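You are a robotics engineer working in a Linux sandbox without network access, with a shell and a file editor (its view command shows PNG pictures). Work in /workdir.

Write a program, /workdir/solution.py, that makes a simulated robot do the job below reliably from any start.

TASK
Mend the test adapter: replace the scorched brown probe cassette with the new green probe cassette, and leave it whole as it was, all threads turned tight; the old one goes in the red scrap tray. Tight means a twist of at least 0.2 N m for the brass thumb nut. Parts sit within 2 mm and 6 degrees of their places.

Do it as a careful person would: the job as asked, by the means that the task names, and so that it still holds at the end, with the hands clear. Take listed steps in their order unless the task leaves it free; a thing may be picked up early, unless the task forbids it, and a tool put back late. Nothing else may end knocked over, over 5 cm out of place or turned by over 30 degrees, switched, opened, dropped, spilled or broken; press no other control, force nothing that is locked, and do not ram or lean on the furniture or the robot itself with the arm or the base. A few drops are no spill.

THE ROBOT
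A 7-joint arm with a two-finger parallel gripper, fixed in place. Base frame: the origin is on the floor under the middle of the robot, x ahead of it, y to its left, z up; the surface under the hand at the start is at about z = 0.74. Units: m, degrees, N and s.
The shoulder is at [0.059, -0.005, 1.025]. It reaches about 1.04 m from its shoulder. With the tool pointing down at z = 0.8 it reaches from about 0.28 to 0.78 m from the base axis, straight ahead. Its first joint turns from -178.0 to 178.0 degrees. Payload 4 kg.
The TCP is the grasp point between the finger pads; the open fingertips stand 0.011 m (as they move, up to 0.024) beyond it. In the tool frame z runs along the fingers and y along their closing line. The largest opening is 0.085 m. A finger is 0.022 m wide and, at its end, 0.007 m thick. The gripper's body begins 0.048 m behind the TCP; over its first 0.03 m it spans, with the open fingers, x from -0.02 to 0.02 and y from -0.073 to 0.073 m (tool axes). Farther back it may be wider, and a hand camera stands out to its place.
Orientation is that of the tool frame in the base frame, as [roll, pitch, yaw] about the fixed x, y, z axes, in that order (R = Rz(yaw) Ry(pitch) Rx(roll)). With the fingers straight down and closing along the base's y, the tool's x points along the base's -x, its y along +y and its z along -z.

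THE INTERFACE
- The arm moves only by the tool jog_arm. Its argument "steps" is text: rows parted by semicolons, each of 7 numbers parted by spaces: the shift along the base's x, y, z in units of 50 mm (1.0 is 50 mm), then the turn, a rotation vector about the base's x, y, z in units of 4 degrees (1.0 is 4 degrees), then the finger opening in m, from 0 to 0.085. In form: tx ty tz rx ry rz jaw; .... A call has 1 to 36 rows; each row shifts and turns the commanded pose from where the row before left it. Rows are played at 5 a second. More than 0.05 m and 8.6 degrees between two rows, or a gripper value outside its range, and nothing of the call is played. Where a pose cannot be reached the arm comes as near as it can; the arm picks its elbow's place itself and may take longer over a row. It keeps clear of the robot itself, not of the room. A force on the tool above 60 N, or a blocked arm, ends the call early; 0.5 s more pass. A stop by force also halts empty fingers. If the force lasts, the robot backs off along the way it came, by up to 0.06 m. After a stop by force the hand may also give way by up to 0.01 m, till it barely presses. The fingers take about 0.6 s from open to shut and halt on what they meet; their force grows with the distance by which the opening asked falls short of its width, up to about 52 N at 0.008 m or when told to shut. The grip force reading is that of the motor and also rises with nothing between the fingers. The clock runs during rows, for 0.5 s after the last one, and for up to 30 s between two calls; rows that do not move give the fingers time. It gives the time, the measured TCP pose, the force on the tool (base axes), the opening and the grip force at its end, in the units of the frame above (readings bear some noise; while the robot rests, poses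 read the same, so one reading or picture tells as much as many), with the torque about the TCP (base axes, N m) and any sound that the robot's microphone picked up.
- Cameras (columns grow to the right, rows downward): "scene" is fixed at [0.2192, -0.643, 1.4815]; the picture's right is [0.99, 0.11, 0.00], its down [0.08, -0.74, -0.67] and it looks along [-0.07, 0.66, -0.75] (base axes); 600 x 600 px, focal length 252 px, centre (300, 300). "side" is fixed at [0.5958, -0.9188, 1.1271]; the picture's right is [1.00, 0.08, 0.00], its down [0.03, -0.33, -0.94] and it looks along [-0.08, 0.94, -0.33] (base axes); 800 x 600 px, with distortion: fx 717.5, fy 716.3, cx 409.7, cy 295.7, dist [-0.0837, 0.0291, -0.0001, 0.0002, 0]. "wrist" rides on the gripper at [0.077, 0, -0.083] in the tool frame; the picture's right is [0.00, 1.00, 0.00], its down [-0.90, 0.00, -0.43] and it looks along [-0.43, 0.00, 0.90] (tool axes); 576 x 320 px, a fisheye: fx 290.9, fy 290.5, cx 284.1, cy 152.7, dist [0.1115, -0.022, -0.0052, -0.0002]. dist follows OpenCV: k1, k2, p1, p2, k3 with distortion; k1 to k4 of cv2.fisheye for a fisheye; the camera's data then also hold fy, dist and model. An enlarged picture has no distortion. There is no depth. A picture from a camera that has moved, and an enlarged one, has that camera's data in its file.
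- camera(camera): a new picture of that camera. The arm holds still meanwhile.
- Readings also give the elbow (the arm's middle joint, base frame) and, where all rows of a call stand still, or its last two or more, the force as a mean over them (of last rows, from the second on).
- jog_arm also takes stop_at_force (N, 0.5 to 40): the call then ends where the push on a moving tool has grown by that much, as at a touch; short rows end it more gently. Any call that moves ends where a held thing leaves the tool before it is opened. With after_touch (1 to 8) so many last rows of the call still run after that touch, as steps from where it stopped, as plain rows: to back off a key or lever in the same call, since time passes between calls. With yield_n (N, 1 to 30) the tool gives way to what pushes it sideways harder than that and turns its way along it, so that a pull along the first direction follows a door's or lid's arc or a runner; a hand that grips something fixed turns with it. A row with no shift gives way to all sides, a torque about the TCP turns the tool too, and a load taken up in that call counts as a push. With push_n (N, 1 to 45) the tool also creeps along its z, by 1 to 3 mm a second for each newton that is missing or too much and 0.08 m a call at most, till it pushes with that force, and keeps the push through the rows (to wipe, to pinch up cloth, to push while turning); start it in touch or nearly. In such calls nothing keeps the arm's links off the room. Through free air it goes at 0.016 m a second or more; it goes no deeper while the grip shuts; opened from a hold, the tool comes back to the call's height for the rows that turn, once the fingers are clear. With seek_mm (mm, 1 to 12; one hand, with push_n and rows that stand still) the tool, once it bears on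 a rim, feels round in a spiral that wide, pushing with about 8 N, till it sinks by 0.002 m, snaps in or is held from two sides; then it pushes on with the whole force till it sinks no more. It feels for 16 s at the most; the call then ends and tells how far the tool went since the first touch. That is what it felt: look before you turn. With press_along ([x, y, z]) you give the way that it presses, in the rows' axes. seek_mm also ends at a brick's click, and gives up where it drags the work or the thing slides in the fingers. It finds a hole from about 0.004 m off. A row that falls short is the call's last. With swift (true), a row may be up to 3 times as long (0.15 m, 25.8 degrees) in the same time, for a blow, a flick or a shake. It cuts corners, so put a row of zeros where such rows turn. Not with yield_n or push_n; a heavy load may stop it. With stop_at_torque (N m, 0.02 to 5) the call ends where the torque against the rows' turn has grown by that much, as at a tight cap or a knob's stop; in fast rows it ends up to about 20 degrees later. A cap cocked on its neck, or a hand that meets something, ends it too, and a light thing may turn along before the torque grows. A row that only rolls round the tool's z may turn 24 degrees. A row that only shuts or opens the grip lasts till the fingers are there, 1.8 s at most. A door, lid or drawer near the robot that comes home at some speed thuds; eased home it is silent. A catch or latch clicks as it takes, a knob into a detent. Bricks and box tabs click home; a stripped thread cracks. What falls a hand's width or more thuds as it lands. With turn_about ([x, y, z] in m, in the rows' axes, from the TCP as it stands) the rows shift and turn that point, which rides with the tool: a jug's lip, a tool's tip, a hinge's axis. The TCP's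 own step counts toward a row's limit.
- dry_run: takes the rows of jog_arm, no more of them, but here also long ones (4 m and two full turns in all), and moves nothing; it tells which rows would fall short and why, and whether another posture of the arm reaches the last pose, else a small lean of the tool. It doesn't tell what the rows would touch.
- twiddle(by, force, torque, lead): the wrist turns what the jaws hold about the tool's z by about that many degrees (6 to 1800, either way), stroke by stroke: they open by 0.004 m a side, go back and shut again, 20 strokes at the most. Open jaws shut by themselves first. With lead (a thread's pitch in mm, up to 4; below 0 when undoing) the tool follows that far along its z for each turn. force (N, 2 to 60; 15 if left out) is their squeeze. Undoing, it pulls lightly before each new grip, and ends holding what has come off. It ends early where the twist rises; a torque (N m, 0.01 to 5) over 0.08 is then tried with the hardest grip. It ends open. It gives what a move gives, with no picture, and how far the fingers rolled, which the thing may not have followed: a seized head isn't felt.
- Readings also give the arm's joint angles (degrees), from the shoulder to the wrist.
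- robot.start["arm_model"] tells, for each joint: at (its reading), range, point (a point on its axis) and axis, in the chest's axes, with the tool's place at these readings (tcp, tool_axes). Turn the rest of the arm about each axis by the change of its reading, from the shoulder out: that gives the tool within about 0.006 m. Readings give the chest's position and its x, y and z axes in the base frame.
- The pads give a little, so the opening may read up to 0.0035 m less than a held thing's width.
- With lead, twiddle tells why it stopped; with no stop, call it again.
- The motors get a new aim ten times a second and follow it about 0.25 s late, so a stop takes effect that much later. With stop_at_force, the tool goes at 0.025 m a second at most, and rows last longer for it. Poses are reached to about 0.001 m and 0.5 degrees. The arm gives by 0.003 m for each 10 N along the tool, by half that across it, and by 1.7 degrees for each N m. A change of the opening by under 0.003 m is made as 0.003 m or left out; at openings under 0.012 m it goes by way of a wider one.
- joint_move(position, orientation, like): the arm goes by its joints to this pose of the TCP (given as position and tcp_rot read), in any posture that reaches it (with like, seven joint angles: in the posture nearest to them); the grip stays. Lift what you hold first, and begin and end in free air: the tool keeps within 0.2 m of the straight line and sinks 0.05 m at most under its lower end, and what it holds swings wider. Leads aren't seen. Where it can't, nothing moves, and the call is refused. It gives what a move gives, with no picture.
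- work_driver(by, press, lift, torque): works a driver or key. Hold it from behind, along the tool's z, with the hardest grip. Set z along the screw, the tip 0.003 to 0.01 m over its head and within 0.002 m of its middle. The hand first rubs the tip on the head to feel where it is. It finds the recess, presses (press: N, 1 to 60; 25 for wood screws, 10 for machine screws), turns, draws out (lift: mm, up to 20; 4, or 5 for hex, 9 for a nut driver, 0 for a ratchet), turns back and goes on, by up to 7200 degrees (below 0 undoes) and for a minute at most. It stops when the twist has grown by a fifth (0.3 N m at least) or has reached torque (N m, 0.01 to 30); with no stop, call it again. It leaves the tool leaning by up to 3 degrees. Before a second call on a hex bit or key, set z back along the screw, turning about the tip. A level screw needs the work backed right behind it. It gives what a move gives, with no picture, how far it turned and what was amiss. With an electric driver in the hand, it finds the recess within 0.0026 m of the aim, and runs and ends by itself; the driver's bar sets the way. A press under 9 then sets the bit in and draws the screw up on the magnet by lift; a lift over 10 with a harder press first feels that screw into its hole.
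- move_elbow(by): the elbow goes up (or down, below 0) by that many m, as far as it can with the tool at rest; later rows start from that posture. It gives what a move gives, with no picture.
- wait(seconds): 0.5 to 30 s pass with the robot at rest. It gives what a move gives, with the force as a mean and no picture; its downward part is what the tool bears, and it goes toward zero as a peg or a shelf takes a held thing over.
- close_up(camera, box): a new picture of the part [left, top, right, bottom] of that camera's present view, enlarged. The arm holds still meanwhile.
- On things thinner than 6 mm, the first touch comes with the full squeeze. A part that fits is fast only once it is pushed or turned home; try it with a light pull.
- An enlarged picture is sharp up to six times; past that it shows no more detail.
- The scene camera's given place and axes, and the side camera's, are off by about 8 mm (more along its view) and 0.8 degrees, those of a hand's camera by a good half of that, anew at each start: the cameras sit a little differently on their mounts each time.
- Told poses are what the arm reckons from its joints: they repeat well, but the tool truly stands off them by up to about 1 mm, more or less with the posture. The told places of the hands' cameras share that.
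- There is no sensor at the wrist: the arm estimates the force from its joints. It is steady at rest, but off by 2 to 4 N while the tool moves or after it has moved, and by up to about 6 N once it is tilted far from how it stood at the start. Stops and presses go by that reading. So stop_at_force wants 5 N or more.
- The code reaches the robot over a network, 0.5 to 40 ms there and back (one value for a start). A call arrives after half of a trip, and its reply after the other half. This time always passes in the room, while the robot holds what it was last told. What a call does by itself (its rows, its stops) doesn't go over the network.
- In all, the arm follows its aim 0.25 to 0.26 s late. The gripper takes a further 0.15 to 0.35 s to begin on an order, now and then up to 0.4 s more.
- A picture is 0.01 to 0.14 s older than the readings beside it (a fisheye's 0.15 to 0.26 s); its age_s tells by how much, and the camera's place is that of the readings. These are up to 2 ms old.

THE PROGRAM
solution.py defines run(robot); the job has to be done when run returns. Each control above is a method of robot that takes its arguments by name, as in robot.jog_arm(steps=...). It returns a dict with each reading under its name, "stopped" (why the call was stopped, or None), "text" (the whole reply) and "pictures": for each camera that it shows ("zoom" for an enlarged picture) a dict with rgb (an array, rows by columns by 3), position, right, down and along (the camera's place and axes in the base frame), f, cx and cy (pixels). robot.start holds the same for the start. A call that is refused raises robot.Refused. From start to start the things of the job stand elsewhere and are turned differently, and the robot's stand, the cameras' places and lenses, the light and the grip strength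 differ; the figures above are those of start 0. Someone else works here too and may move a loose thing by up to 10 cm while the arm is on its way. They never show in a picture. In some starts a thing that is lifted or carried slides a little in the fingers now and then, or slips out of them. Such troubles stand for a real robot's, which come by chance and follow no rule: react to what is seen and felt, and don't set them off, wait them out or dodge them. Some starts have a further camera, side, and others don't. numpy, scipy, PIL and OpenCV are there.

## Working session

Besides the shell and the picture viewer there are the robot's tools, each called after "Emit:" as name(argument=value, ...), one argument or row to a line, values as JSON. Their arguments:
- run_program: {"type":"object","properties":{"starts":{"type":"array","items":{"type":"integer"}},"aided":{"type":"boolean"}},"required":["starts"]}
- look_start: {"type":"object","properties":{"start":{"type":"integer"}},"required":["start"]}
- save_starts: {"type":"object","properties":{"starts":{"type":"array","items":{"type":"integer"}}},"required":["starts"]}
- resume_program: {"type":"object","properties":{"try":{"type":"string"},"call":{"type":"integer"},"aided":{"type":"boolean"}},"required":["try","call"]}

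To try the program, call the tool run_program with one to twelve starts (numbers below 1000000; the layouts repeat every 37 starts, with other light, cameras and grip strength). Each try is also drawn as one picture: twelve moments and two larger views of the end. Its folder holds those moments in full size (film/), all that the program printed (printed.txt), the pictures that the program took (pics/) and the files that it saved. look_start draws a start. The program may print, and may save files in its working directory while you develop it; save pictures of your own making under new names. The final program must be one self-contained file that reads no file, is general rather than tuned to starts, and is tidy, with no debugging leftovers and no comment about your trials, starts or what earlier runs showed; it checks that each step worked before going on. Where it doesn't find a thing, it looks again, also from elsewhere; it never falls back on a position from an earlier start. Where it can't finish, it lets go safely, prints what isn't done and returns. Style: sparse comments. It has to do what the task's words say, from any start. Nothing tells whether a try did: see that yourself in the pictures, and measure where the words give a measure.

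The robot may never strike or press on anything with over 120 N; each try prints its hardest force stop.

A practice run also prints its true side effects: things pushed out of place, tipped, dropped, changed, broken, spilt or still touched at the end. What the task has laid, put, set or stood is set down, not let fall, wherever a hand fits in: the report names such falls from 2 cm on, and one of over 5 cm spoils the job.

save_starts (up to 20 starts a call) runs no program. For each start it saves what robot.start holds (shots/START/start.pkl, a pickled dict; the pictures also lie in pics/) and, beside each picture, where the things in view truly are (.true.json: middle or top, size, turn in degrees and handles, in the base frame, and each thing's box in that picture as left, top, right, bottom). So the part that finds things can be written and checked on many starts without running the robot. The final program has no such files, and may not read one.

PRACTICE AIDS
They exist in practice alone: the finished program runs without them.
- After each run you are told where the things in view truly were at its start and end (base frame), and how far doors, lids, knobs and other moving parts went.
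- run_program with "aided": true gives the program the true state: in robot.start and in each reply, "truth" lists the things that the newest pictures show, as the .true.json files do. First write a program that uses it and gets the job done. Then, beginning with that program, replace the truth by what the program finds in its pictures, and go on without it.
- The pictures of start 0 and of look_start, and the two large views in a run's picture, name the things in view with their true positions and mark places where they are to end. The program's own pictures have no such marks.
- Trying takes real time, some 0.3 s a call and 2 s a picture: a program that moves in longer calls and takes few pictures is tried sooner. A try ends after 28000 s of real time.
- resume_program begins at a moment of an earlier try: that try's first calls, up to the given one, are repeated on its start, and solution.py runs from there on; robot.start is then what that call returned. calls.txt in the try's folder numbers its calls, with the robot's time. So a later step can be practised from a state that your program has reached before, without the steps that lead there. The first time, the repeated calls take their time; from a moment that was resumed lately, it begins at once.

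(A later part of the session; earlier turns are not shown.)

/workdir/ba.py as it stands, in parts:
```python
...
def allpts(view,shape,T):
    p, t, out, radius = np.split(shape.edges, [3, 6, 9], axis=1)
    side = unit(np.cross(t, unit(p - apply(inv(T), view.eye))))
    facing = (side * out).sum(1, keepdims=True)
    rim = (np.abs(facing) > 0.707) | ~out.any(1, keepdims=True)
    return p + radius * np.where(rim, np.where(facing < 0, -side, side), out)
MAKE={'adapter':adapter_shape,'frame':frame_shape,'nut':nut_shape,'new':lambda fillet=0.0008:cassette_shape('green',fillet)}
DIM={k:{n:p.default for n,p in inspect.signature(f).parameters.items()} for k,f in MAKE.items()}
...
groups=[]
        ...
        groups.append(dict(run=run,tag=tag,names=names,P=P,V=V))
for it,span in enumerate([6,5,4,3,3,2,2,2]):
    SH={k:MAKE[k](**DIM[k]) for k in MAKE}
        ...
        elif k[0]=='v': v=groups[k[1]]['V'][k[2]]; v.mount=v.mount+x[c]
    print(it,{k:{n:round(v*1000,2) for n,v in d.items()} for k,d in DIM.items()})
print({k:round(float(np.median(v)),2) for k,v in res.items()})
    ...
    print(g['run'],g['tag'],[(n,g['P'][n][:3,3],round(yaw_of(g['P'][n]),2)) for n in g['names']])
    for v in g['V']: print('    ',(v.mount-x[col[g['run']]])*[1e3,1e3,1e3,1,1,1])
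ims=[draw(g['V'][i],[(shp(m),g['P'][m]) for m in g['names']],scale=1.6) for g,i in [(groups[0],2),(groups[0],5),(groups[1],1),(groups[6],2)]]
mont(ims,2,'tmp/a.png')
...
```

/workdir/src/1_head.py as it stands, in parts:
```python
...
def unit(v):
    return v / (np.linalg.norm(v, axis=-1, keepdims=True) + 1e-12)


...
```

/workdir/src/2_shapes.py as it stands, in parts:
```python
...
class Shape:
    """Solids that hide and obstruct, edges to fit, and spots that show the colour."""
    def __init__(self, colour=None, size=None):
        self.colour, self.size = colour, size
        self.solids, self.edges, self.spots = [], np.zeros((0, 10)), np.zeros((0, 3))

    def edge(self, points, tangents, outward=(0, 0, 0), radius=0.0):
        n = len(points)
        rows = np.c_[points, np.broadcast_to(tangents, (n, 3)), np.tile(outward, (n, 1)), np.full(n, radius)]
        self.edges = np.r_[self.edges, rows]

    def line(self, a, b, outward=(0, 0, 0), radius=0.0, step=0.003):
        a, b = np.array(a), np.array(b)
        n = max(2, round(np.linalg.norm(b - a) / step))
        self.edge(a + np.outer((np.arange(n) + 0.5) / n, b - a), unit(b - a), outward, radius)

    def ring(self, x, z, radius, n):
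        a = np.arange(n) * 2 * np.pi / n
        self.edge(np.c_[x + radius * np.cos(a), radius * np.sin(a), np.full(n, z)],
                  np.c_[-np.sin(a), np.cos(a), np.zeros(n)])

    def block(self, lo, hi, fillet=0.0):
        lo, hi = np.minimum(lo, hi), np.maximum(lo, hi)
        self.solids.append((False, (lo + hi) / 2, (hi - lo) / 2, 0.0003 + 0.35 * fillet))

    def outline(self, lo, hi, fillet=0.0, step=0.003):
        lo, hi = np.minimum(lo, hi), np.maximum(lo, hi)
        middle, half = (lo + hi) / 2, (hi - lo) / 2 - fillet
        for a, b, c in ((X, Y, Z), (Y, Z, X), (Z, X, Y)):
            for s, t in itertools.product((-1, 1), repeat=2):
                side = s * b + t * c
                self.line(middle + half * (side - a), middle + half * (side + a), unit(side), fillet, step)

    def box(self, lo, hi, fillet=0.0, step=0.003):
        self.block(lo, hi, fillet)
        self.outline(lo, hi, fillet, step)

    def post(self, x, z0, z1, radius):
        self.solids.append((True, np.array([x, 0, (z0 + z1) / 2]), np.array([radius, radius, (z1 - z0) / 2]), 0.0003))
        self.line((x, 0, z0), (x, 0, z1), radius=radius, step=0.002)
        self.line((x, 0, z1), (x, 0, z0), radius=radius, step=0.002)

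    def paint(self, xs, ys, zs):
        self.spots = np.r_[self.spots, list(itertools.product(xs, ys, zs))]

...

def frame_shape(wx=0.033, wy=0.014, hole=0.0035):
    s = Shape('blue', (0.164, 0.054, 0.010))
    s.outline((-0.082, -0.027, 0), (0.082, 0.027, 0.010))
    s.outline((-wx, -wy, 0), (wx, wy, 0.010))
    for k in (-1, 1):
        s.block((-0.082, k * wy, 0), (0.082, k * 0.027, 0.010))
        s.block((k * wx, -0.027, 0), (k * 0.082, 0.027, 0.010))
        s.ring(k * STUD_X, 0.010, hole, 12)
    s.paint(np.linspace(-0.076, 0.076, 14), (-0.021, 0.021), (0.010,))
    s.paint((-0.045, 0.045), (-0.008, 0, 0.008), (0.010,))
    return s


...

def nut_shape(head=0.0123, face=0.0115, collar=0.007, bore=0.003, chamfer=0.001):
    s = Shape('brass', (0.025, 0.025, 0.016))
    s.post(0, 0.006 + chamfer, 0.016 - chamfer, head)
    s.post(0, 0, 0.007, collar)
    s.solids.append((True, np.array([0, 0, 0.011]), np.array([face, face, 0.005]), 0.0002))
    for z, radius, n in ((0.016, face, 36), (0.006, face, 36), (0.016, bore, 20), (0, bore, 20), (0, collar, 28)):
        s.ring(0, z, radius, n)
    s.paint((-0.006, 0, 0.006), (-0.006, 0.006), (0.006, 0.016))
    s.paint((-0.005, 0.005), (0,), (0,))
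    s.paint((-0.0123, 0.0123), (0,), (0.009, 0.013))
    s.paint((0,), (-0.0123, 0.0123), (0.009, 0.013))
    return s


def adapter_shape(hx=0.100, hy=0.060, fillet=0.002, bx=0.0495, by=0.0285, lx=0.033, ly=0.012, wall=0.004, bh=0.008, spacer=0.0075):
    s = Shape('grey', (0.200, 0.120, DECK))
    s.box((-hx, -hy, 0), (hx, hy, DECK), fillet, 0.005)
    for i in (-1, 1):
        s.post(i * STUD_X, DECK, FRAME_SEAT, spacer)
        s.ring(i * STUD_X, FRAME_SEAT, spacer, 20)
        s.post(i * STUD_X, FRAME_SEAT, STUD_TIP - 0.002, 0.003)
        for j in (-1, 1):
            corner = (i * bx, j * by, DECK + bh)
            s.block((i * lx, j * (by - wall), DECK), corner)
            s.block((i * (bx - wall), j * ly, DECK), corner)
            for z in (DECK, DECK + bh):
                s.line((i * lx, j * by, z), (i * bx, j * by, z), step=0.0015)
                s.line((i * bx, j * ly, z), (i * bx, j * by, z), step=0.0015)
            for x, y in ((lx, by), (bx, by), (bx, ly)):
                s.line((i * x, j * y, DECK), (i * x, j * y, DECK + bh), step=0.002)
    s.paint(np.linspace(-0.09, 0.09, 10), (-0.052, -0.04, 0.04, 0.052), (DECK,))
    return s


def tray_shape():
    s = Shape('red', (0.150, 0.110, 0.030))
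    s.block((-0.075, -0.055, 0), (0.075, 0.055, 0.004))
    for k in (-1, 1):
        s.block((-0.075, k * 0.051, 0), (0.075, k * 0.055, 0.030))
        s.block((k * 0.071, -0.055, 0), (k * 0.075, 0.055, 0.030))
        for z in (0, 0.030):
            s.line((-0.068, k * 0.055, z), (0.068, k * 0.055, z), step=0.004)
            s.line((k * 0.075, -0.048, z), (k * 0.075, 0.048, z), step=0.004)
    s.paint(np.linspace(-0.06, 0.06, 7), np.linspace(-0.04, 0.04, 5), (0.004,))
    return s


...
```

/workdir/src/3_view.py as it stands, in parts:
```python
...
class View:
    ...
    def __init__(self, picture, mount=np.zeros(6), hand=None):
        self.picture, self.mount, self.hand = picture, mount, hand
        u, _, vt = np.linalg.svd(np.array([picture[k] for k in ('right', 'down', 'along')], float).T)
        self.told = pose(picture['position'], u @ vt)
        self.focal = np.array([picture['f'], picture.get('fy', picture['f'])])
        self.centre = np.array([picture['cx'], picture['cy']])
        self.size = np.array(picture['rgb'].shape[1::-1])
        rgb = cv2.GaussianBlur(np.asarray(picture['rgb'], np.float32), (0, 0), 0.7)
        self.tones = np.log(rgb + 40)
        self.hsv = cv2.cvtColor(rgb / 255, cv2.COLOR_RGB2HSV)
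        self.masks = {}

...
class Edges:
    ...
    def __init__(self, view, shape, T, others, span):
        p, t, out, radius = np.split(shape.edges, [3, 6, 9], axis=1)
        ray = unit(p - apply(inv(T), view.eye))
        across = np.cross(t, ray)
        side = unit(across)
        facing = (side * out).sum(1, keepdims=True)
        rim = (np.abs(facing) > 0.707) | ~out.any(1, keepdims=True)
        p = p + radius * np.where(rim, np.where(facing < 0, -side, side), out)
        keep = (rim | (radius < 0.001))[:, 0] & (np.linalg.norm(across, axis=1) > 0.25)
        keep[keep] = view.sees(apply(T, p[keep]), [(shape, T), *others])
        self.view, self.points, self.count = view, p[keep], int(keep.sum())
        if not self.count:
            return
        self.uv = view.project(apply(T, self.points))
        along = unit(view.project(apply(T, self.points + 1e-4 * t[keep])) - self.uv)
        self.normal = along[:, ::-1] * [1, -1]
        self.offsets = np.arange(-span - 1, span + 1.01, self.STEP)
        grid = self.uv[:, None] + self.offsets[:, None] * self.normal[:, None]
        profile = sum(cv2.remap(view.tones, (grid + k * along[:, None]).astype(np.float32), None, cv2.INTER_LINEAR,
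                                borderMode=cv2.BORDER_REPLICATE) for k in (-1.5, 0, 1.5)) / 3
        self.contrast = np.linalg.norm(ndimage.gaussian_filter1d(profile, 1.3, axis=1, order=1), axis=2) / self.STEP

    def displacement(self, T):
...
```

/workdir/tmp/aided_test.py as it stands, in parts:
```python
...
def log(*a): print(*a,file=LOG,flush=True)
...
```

View /workdir/tmp/a.png

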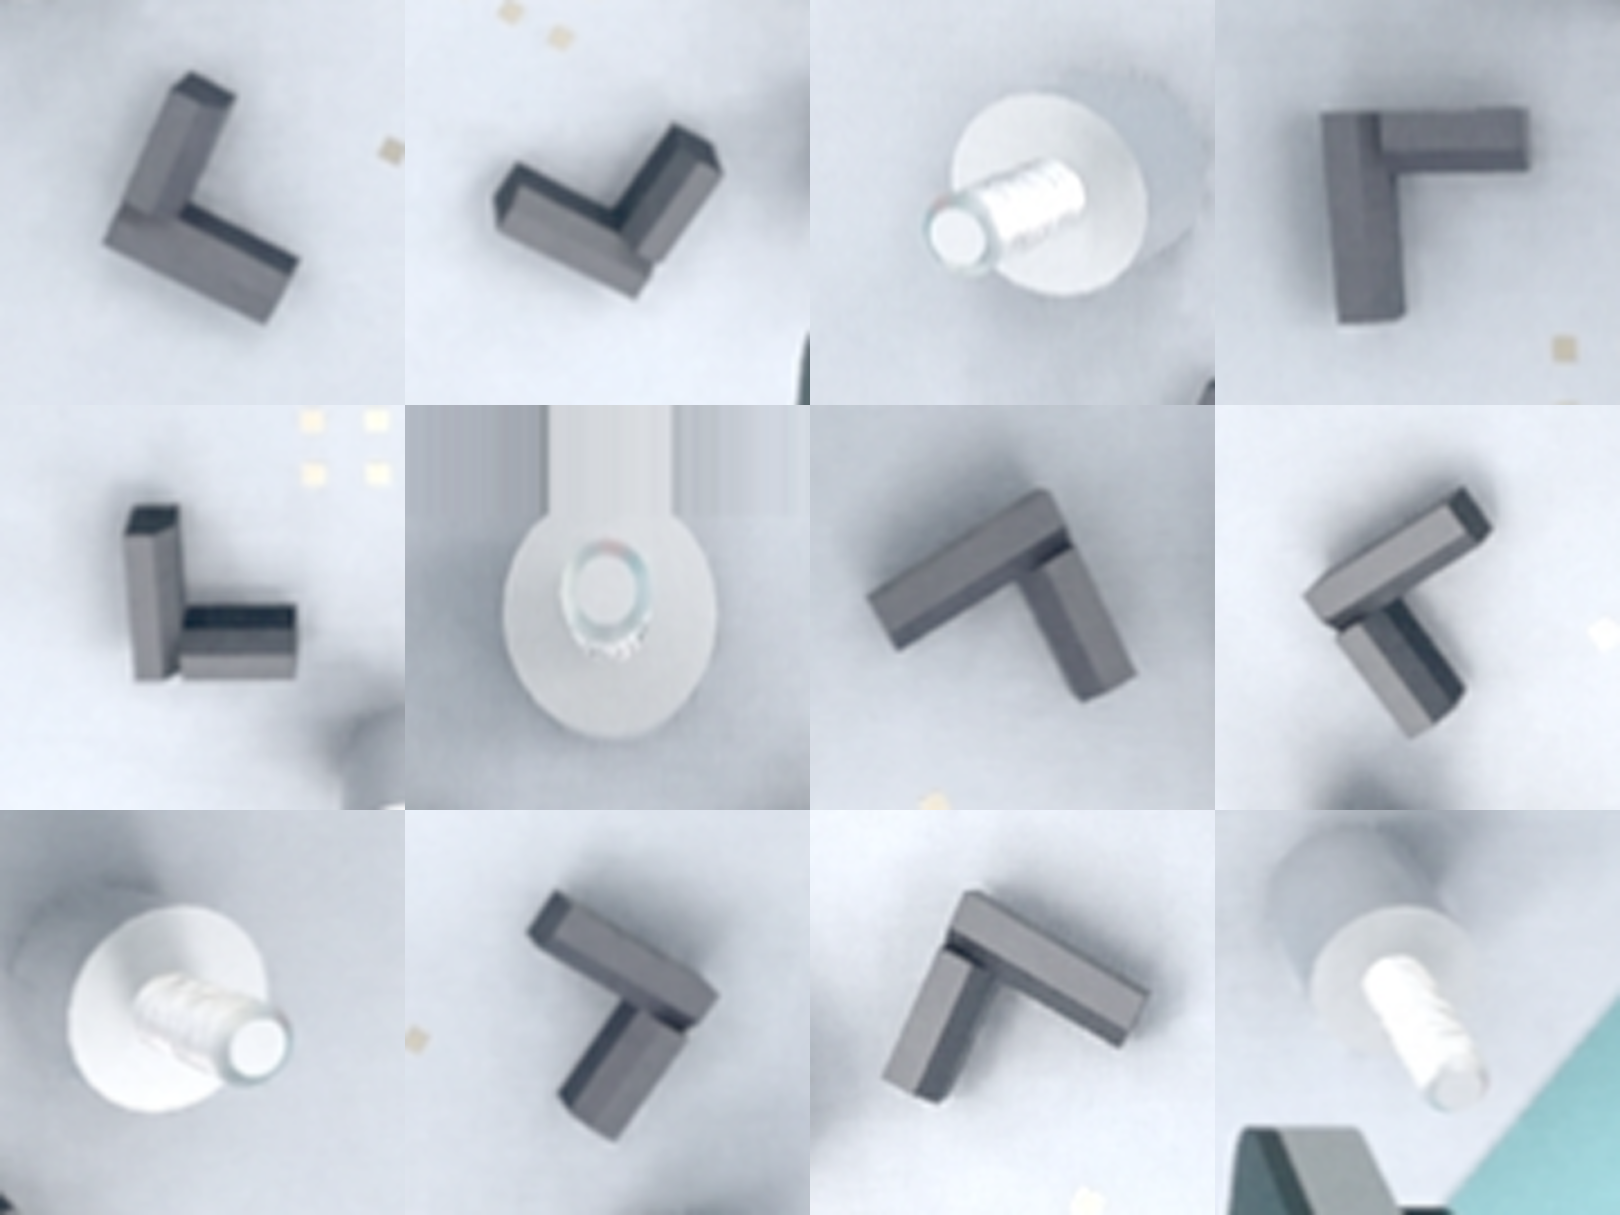

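```bash
cd /workdir; python3 - <<'E'
import re
s=open('src/2_shapes.py').read()
a=s.index('def adapter_shape'); b=s.index('def tray_shape')
s=s[:a]+'''def adapter_shape(hx=0.100, hy=0.060, fillet=0.004, bx=0.0505, by=0.0295, lx=0.0335, ly=0.0125, ix=0.0455, iy=0.0245, bh=0.008, ch=0.002, spacer=0.008):
    s = Shape('grey', (0.200, 0.120, DECK))
    s.box((-hx, -hy, 0), (hx, hy, DECK), fillet, 0.005)
    for i in (-1, 1):
        s.post(i * STUD_X, DECK, FRAME_SEAT, spacer)
        s.ring(i * STUD_X, FRAME_SEAT, spacer, 16)
        s.post(i * STUD_X, FRAME_SEAT, STUD_TIP, 0.003, False)
        for j in (-1, 1):
            at_ = lambda x, y, z: (i * x, j * y, DECK + z)
            s.block(at_(lx, iy, 0), at_(bx, by, bh - ch))
            s.block(at_(ix, ly, 0), at_(bx, by, bh - ch))
            s.block(at_(lx, iy + ch, 0), at_(bx, by, bh))
            s.block(at_(ix + ch, ly, 0), at_(bx, by, bh))
            for z, up in ((0, -Z), (bh, Z)):
                s.line(at_(lx, by, z), at_(bx, by, z), unit(j * Y + up), 1e-5, 0.002)
                s.line(at_(bx, ly, z), at_(bx, iy, z), unit(i * X + up), 1e-5, 0.002)
                s.line(at_(lx, iy + ch * (z > 0), z), at_(lx, by, z), unit(-i * X + up), 1e-5, 0.0015)
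                s.line(at_(ix + ch * (z > 0), ly, z), at_(bx, ly, z), unit(-j * Y + up), 1e-5, 0.0015)
            s.line(at_(lx, iy, 0), at_(ix - 0.003, iy, 0), unit(-j * Y - Z), 1e-5, 0.002)
            s.line(at_(ix, ly, 0), at_(ix, iy - 0.003, 0), unit(-i * X - Z), 1e-5, 0.002)
    s.paint(np.linspace(-0.09, 0.09, 10), (-0.052, -0.04, 0.04, 0.052), (DECK,))
    return s


'''+s[b:]
s=s.replace('''    def post(self, x, z0, z1, radius):''','''    def post(self, x, z0, z1, radius, edges=True):''')
s=s.replace('''        self.line((x, 0, z0), (x, 0, z1), radius=radius, step=0.002)
        self.line((x, 0, z1), (x, 0, z0), radius=radius, step=0.002)''','''        if edges:
            self.line((x, 0, z0), (x, 0, z1), radius=radius, step=0.002)
            self.line((x, 0, z1), (x, 0, z0), radius=radius, step=0.002)''')
s=s.replace('wx=0.033, wy=0.014, hole=0.0035','wx=0.034, wy=0.014, hole=0.0033').replace('head=0.0123, face=0.0115','head=0.0125, face=0.012').replace('fillet=0.0008','fillet=0.0014')
open('src/2_shapes.py','w').write(s)
s=open('src/3_view.py').read()
s=s.replace("keep = (rim | (radius < 0.001))[:, 0]","keep = (rim | (radius == 0))[:, 0]")
s=s.replace("        self.tones = np.log(rgb + 40)\n","        tones = np.log(rgb + 40)\n        self.tones = tones - 0.65 * tones.mean(2, keepdims=True)\n")
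open('src/3_view.py','w').write(s)
s=open('ba.py').read()
s=s.replace("round(v*1000,2)","round(float(v)*1000,2)").replace("fillet=0.0008","fillet=0.0014").replace("[6,5,4,3,3,2,2,2]","[8,8,6,6,5,4,3,3,2,2]").replace("    print(it,","    if it in (3,9): print(it,")
open('ba.py','w').write(s)
E
time python3 ba.py
```

```text
3 {'adapter': {'hx': 100.29, 'hy': 60.28, 'fillet': 3.65, 'bx': 50.28, 'by': 29.25, 'lx': 33.39, 'ly': 12.37, 'ix': 45.37, 'iy': 24.32, 'bh': 7.67, 'ch': 2.0, 'spacer': 7.96}, 'frame': {'wx': 33.79, 'wy': 13.77, 'hole': 3.16}, 'nut': {'head': 12.58, 'face': 12.18, 'collar': 6.51, 'bore': 3.06, 'chamfer': 1.0}, 'new': {'fillet': 5.29}}
9 {'adapter': {'hx': 100.11, 'hy': 60.18, 'fillet': 3.12, 'bx': 50.33, 'by': 29.33, 'lx': 33.38, 'ly': 12.36, 'ix': 45.37, 'iy': 24.34, 'bh': 7.58, 'ch': 2.0, 'spacer': 8.01}, 'frame': {'wx': 33.71, 'wy': 13.68, 'hole': 3.19}, 'nut': {'head': 12.56, 'face': 12.05, 'collar': 6.52, 'bore': 3.1, 'chamfer': 1.0}, 'new': {'fillet': 4.36}}
{(0, 'frame'): 0.27, (0, 'adapter'): 0.12, (0, 'nut1'): 0.4, (0, 'nut2'): 0.68, (1, 'adapter'): 0.08, (2, 'nut1'): 0.46, (3, 'frame'): 0.34, (4, 'new'): 0.27, (5, 'frame'): 0.23, (5, 'adapter'): 0.09, (5, 'nut1'): 0.55, (5, 'nut2'): 0.48, (6, 'adapter'): 0.09, (7, 'nut1'): 0.77, (8, 'frame'): 0.28, (9, 'new'): 0.14}
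008_start0 [ 1.0404  5.075  -4.6926  0.0181 -0.3131  0.0417]
008_start1 [ 3.0992  2.6594 12.7698  0.5172  0.7014 -0.3199]
008_start0 cal [('frame', array([ 0.5108, -0.081 ,  0.7938]), np.float64(-69.88)), ('adapter', array([ 0.5109, -0.081 ,  0.7401]), np.float64(-69.9)), ('nut1', array([ 0.4881, -0.019 ,  0.8038]), np.float64(-79.1)), ('nut2', array([ 0.5334, -0.1429,  0.8039]), np.float64(-40.87))]
     [ 0.0311 -0.0643  0.1444 -0.0029 -0.0032  0.0089]
     [-0.0299 -0.0987 -0.061   0.0034  0.0108 -0.0063]
     [ 0.1635  0.0438 -0.0677 -0.0164  0.0293  0.0193]
     [ 0.0452  0.0216  0.0422 -0.0075 -0.017   0.0015]
     [-0.0811 -0.1217 -0.088  -0.0096  0.0134 -0.0108]
     [-0.0655  0.1886  0.0518 -0.0163 -0.0069  0.0027]
     [-0.0772  0.252   0.0668 -0.0377 -0.0047  0.01  ]
     [-0.0719 -0.1632 -0.2398  0.0378  0.0025 -0.0098]
008_start0 emptyorb [('adapter', array([ 0.5108, -0.0808,  0.7401]), np.float64(-69.88))]
     [ 0.0102  0.0726 -0.0959 -0.0105 -0.0145 -0.0002]
     [ 0.0662 -0.0529  0.1226  0.0178  0.0107  0.0037]
     [-0.0132  0.0766 -0.0909 -0.0097  0.0071  0.0108]
     [ 0.0125 -0.0989  0.0938  0.025  -0.0099 -0.0125]
     [ 0.0212  0.0313  0.0879  0.0076  0.0041 -0.0072]
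008_start0 nutorb [('nut1', array([ 0.6402, -0.1905,  0.7391]), np.float64(114.04))]
     [ 0.3056  0.284   0.0272 -0.0301  0.032   0.0016]
     [-0.1623 -0.2616 -0.0464  0.0268 -0.0169 -0.0007]
     [-0.085   0.4773  0.0976 -0.0485 -0.0089 -0.0006]
008_start0 frameorb [('frame', array([0.6331, 0.0979, 0.7402]), np.float64(9.9))]
     [-0.0112  0.2135  0.0889 -0.02   -0.0227  0.0147]
     [ 0.1125 -0.0045  0.2708 -0.0075  0.0152 -0.0032]
     [ 0.0404  0.1627 -0.0587 -0.0113  0.0097 -0.0166]
008_start0 neworb [('new', array([0.4418, 0.126 , 0.7428]), np.float64(57.67))]
     [-0.3406 -0.1999  0.0288  0.0168 -0.0441 -0.0039]
     [ 0.4331 -0.1512  0.0349  0.0128  0.0551  0.0053]
     [-0.3036 -0.6071 -0.4094  0.0798 -0.0411 -0.0065]
008_start1 cal [('frame', array([ 0.6267, -0.0171,  0.7939]), np.float64(-135.36)), ('adapter', array([ 0.6269, -0.0172,  0.7402]), np.float64(-135.35)), ('nut1', array([0.6737, 0.0293, 0.8039]), np.float64(-151.53)), ('nut2', array([ 0.5799, -0.0634,  0.8041]), np.float64(-112.31))]
     [ 0.0061 -0.058  -0.0394 -0.0105  0.0001  0.0094]
     [ 0.0212  0.0156  0.1056 -0.0076  0.0187 -0.0009]
     [ 0.0326 -0.0246  0.0611 -0.0093 -0.0223 -0.0204]
     [-0.0599  0.025  -0.0691 -0.0237  0.012  -0.0223]
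     [ 0.0236  0.124  -0.0243 -0.0187  0.0072  0.0052]
     [-0.0126  0.0646  0.0955 -0.0121 -0.0072 -0.0231]
     [-0.0405  0.3534 -0.0279 -0.0189 -0.0048  0.012 ]
     [ 0.1875 -0.195  -0.1643  0.0275 -0.0049  0.0326]
008_start1 emptyorb [('adapter', array([ 0.6269, -0.0173,  0.7401]), np.float64(-135.26))]
     [-0.091   0.1655  0.026  -0.005   0.0051  0.0066]
     [-0.0351  0.073  -0.0261 -0.005   0.0035 -0.0002]
     [ 0.0628  0.1005  0.2418 -0.0158 -0.0101  0.0024]
     [-0.0838  0.0995  0.0148 -0.0021  0.0071 -0.0048]
     [ 0.1061  0.1068  0.0653 -0.0252  0.0167  0.0063]
008_start1 nutorb [('nut1', array([0.6424, 0.1486, 0.7388]), np.float64(-156.52))]
     [ 0.0464  0.3812  0.0805 -0.0334  0.0043 -0.0006]
     [ 0.1721 -0.2827 -0.062   0.0253  0.0157  0.0015]
     [-0.3327  0.1748 -0.0092 -0.0164 -0.0308 -0.0019]
008_start1 frameorb [('frame', array([0.5526, 0.3612, 0.7403]), np.float64(-143.73))]
     [-0.117   0.0782  0.19    0.0131 -0.0318  0.0092]
     [ 0.0449  0.102   0.2557 -0.0256  0.0061 -0.0086]
     [ 0.0432  0.1916 -0.1832 -0.0062  0.0128 -0.0068]
008_start1 neworb [('new', array([0.5194, 0.2074, 0.7426]), np.float64(-61.91))]
     [ 0.5175 -0.0729 -0.1526  0.0056  0.0534  0.011 ]
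     [ 0.1202 -1.119  -0.3958  0.1296  0.0132  0.0046]
     [-0.6116 -0.3032  0.0179  0.0342 -0.064  -0.0112]
real	0m10.034s
user	0m11.275s
sys	0m0.562s
```

View /workdir/tmp/a.png

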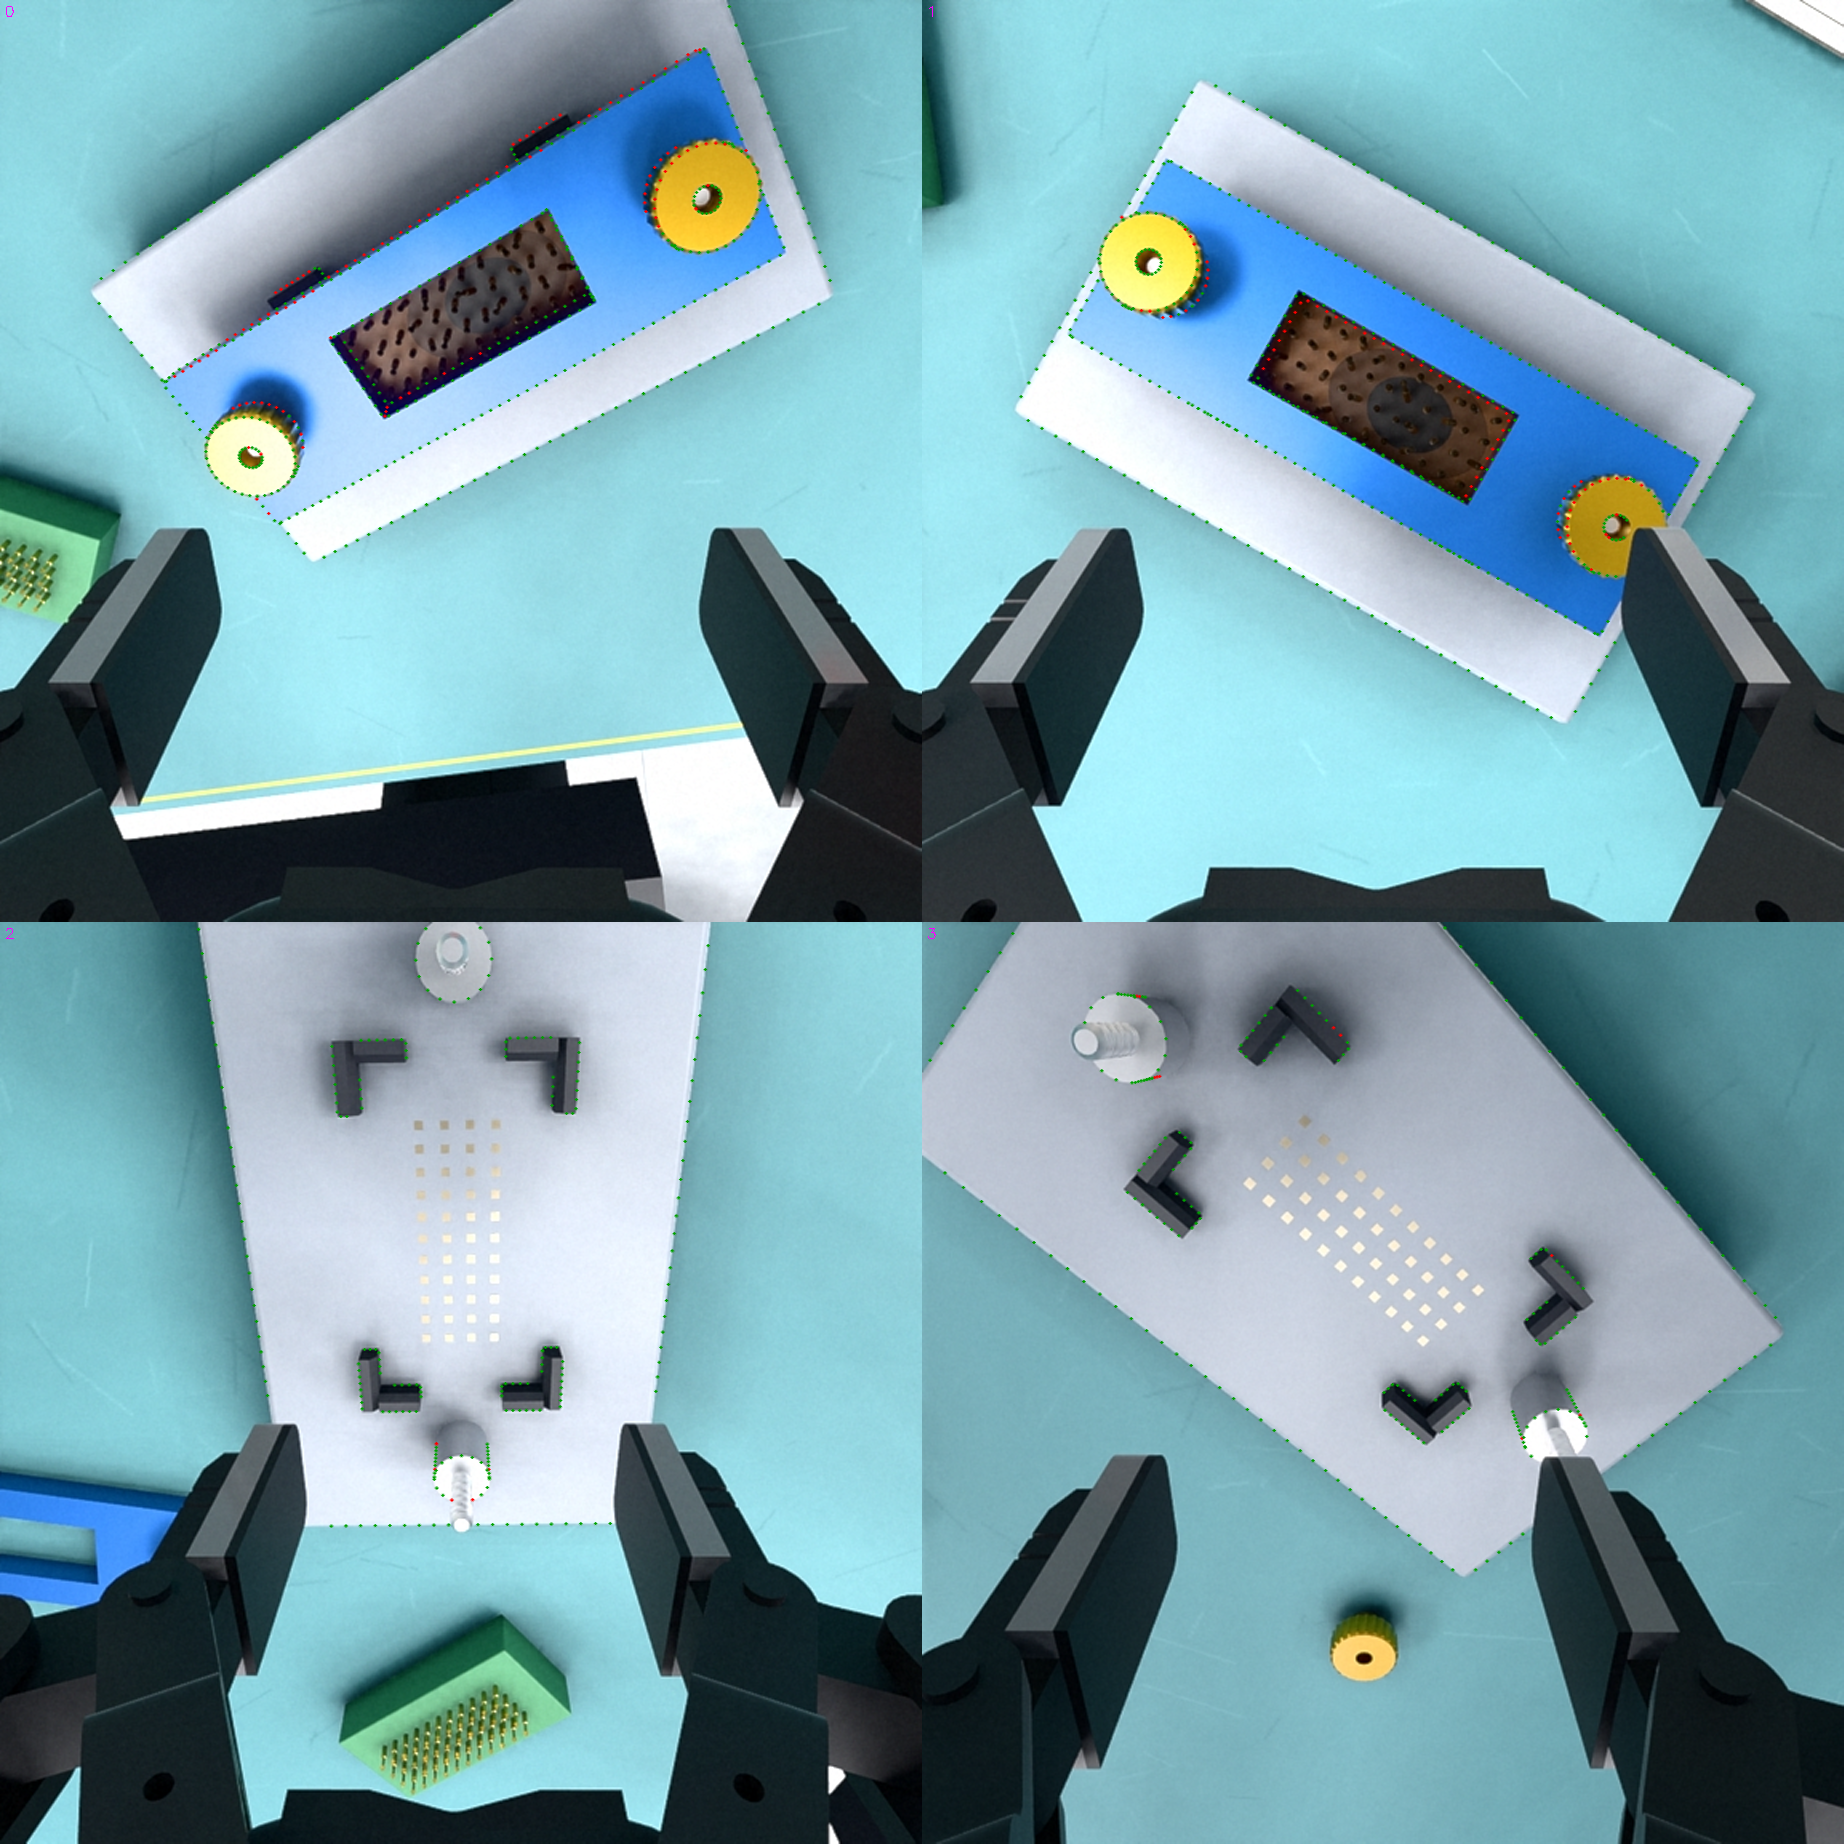

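```bash
cd /workdir; python3 - <<'E'
s=open('src/2_shapes.py').read()
s=s.replace("np.zeros((0, 10))","np.zeros((0, 11))")
s=s.replace('''    def edge(self, points, tangents, outward=(0, 0, 0), radius=0.0):
        n = len(points)
        rows = np.c_[points, np.broadcast_to(tangents, (n, 3)), np.tile(outward, (n, 1)), np.full(n, radius)]
''','''    def edge(self, points, tangents, outward=(0, 0, 0), radius=0.0, crease=True):
        n = len(points)
        rows = np.c_[points, np.broadcast_to(tangents, (n, 3)), np.tile([*outward, radius, crease], (n, 1))]
''')
s=s.replace("def line(self, a, b, outward=(0, 0, 0), radius=0.0, step=0.003):","def line(self, a, b, outward=(0, 0, 0), radius=0.0, step=0.003, crease=False):")
s=s.replace("unit(b - a), outward, radius)","unit(b - a), outward, radius, crease)")
s=s.replace("unit(side), fillet, step)","unit(side), fillet, step, fillet < 0.002)")
s=s.replace("1e-5, 0.00","0, 0.00")
s=s.replace("hx=0.100, hy=0.060, fillet=0.004, bx=0.0505, by=0.0295, lx=0.0335, ly=0.0125, ix=0.0455, iy=0.0245,","hx=0.100, hy=0.060, fillet=0.003, bx=0.0503, by=0.0293, lx=0.0333, ly=0.0123, ix=0.0453, iy=0.0243,")
s=s.replace("collar=0.007, bore=0.003, chamfer=0.001","collar=0.007, bore=0.003, low=0.012, zl=0.006, zt=0.016, chamfer=0.001")
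s=s.replace("((0.016, face, 36), (0.006, face, 36), (0.016, bore, 20)","((zt, face, 36), (zl, low, 36), (zt, bore, 20)")
open('src/2_shapes.py','w').write(s)
s=open('src/3_view.py').read()
s=s.replace("p, t, out, radius = np.split(shape.edges, [3, 6, 9], axis=1)","p, t, out, radius, crease = np.split(shape.edges, [3, 6, 9, 10], axis=1)")
s=s.replace("keep = (rim | (radius == 0))[:, 0]","keep = (rim | (crease > 0))[:, 0]")
s=s.replace("        tones = np.log(rgb + 40)\n        self.tones = tones - 0.65 * tones.mean(2, keepdims=True)\n","        self.rgb = rgb\n")
s=s.replace("cv2.remap(view.tones,","cv2.remap(view.rgb,")
s=s.replace("""        self.contrast = np.linalg.norm(ndimage.gaussian_filter1d(profile, 1.3, axis=1, order=1), axis=2) / self.STEP
""","""        change = ndimage.gaussian_filter1d(profile, 1.3, axis=1, order=1) / self.STEP
        change /= ndimage.uniform_filter1d(profile, 21, axis=1) + 40
        self.contrast = np.linalg.norm(change - 0.6 * change.mean(2, keepdims=True), axis=2)
""")
open('src/3_view.py','w').write(s)
s=open('ba.py').read()
s=s.replace("p, t, out, radius = np.split(shape.edges, [3, 6, 9], axis=1)","p, t, out, radius,_ = np.split(shape.edges, [3, 6, 9,10], axis=1)")
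s=s.replace("    for v in g['V']: print(","    for v in []: print(").replace("[(groups[0],2),(groups[0],5),(groups[1],1),(groups[6],2)]","[(groups[2],0),(groups[7],1),(groups[4],1),(groups[8],2)]").replace("scale=1.6) for","scale=3)[300:1100,450:1250] for")
open('ba.py','w').write(s)
E
time python3 ba.py
```

```text
3 {'adapter': {'hx': 100.23, 'hy': 60.23, 'fillet': 3.68, 'bx': 50.29, 'by': 29.27, 'lx': 33.33, 'ly': 12.32, 'ix': 45.3, 'iy': 24.28, 'bh': 7.73, 'ch': 2.0, 'spacer': 7.95}, 'frame': {'wx': 33.89, 'wy': 13.92, 'hole': 3.25}, 'nut': {'head': 12.64, 'face': 12.56, 'collar': 6.47, 'bore': 3.07, 'low': 8.94, 'zl': 2.44, 'zt': 13.86, 'chamfer': 1.0}, 'new': {'fillet': 0.82}}
9 {'adapter': {'hx': 100.04, 'hy': 60.1, 'fillet': 3.18, 'bx': 50.33, 'by': 29.34, 'lx': 33.31, 'ly': 12.31, 'ix': 45.29, 'iy': 24.28, 'bh': 7.67, 'ch': 2.0, 'spacer': 8.0}, 'frame': {'wx': 33.85, 'wy': 13.85, 'hole': 3.27}, 'nut': {'head': 12.63, 'face': 12.53, 'collar': 6.46, 'bore': 3.07, 'low': 7.17, 'zl': 0.62, 'zt': 13.7, 'chamfer': 1.0}, 'new': {'fillet': 1.29}}
{(0, 'frame'): 0.18, (0, 'adapter'): 0.11, (0, 'nut1'): 0.32, (0, 'nut2'): 0.26, (1, 'adapter'): 0.08, (2, 'nut1'): 0.3, (3, 'frame'): 0.19, (4, 'new'): 0.11, (5, 'frame'): 0.16, (5, 'adapter'): 0.09, (5, 'nut1'): 0.35, (5, 'nut2'): 0.27, (6, 'adapter'): 0.09, (7, 'nut1'): 0.41, (8, 'frame'): 0.16, (9, 'new'): 0.14}
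008_start0 [ 1.0533  5.2489 -4.8677  0.022  -0.3027  0.0182]
008_start1 [ 3.0558  2.9031 12.6901  0.5281  0.6987 -0.2657]
008_start0 cal [('frame', array([ 0.5108, -0.081 ,  0.7942]), np.float64(-69.87)), ('adapter', array([ 0.5108, -0.081 ,  0.7404]), np.float64(-69.88)), ('nut1', array([ 0.4881, -0.019 ,  0.804 ]), np.float64(-64.55)), ('nut2', array([ 0.5336, -0.143 ,  0.8043]), np.float64(-66.15))]
008_start0 emptyorb [('adapter', array([ 0.5108, -0.0808,  0.7404]), np.float64(-69.86))]
008_start0 nutorb [('nut1', array([ 0.6403, -0.191 ,  0.7397]), np.float64(113.81))]
008_start0 frameorb [('frame', array([0.633 , 0.0979, 0.7404]), np.float64(9.92))]
008_start0 neworb [('new', array([0.441 , 0.1264, 0.7399]), np.float64(57.75))]
008_start1 cal [('frame', array([ 0.6267, -0.0171,  0.7943]), np.float64(-135.4)), ('adapter', array([ 0.6268, -0.0171,  0.7404]), np.float64(-135.41)), ('nut1', array([0.6737, 0.0293, 0.8042]), np.float64(-135.6)), ('nut2', array([ 0.5797, -0.0635,  0.8041]), np.float64(-135.99))]
008_start1 emptyorb [('adapter', array([ 0.6268, -0.0173,  0.7403]), np.float64(-135.31))]
008_start1 nutorb [('nut1', array([0.6424, 0.1492, 0.7395]), np.float64(-160.37))]
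008_start1 frameorb [('frame', array([0.5526, 0.3612, 0.7403]), np.float64(-143.77))]
008_start1 neworb [('new', array([0.52  , 0.2081, 0.7402]), np.float64(-61.96))]
real	0m12.183s
user	0m13.762s
sys	0m0.615s
```

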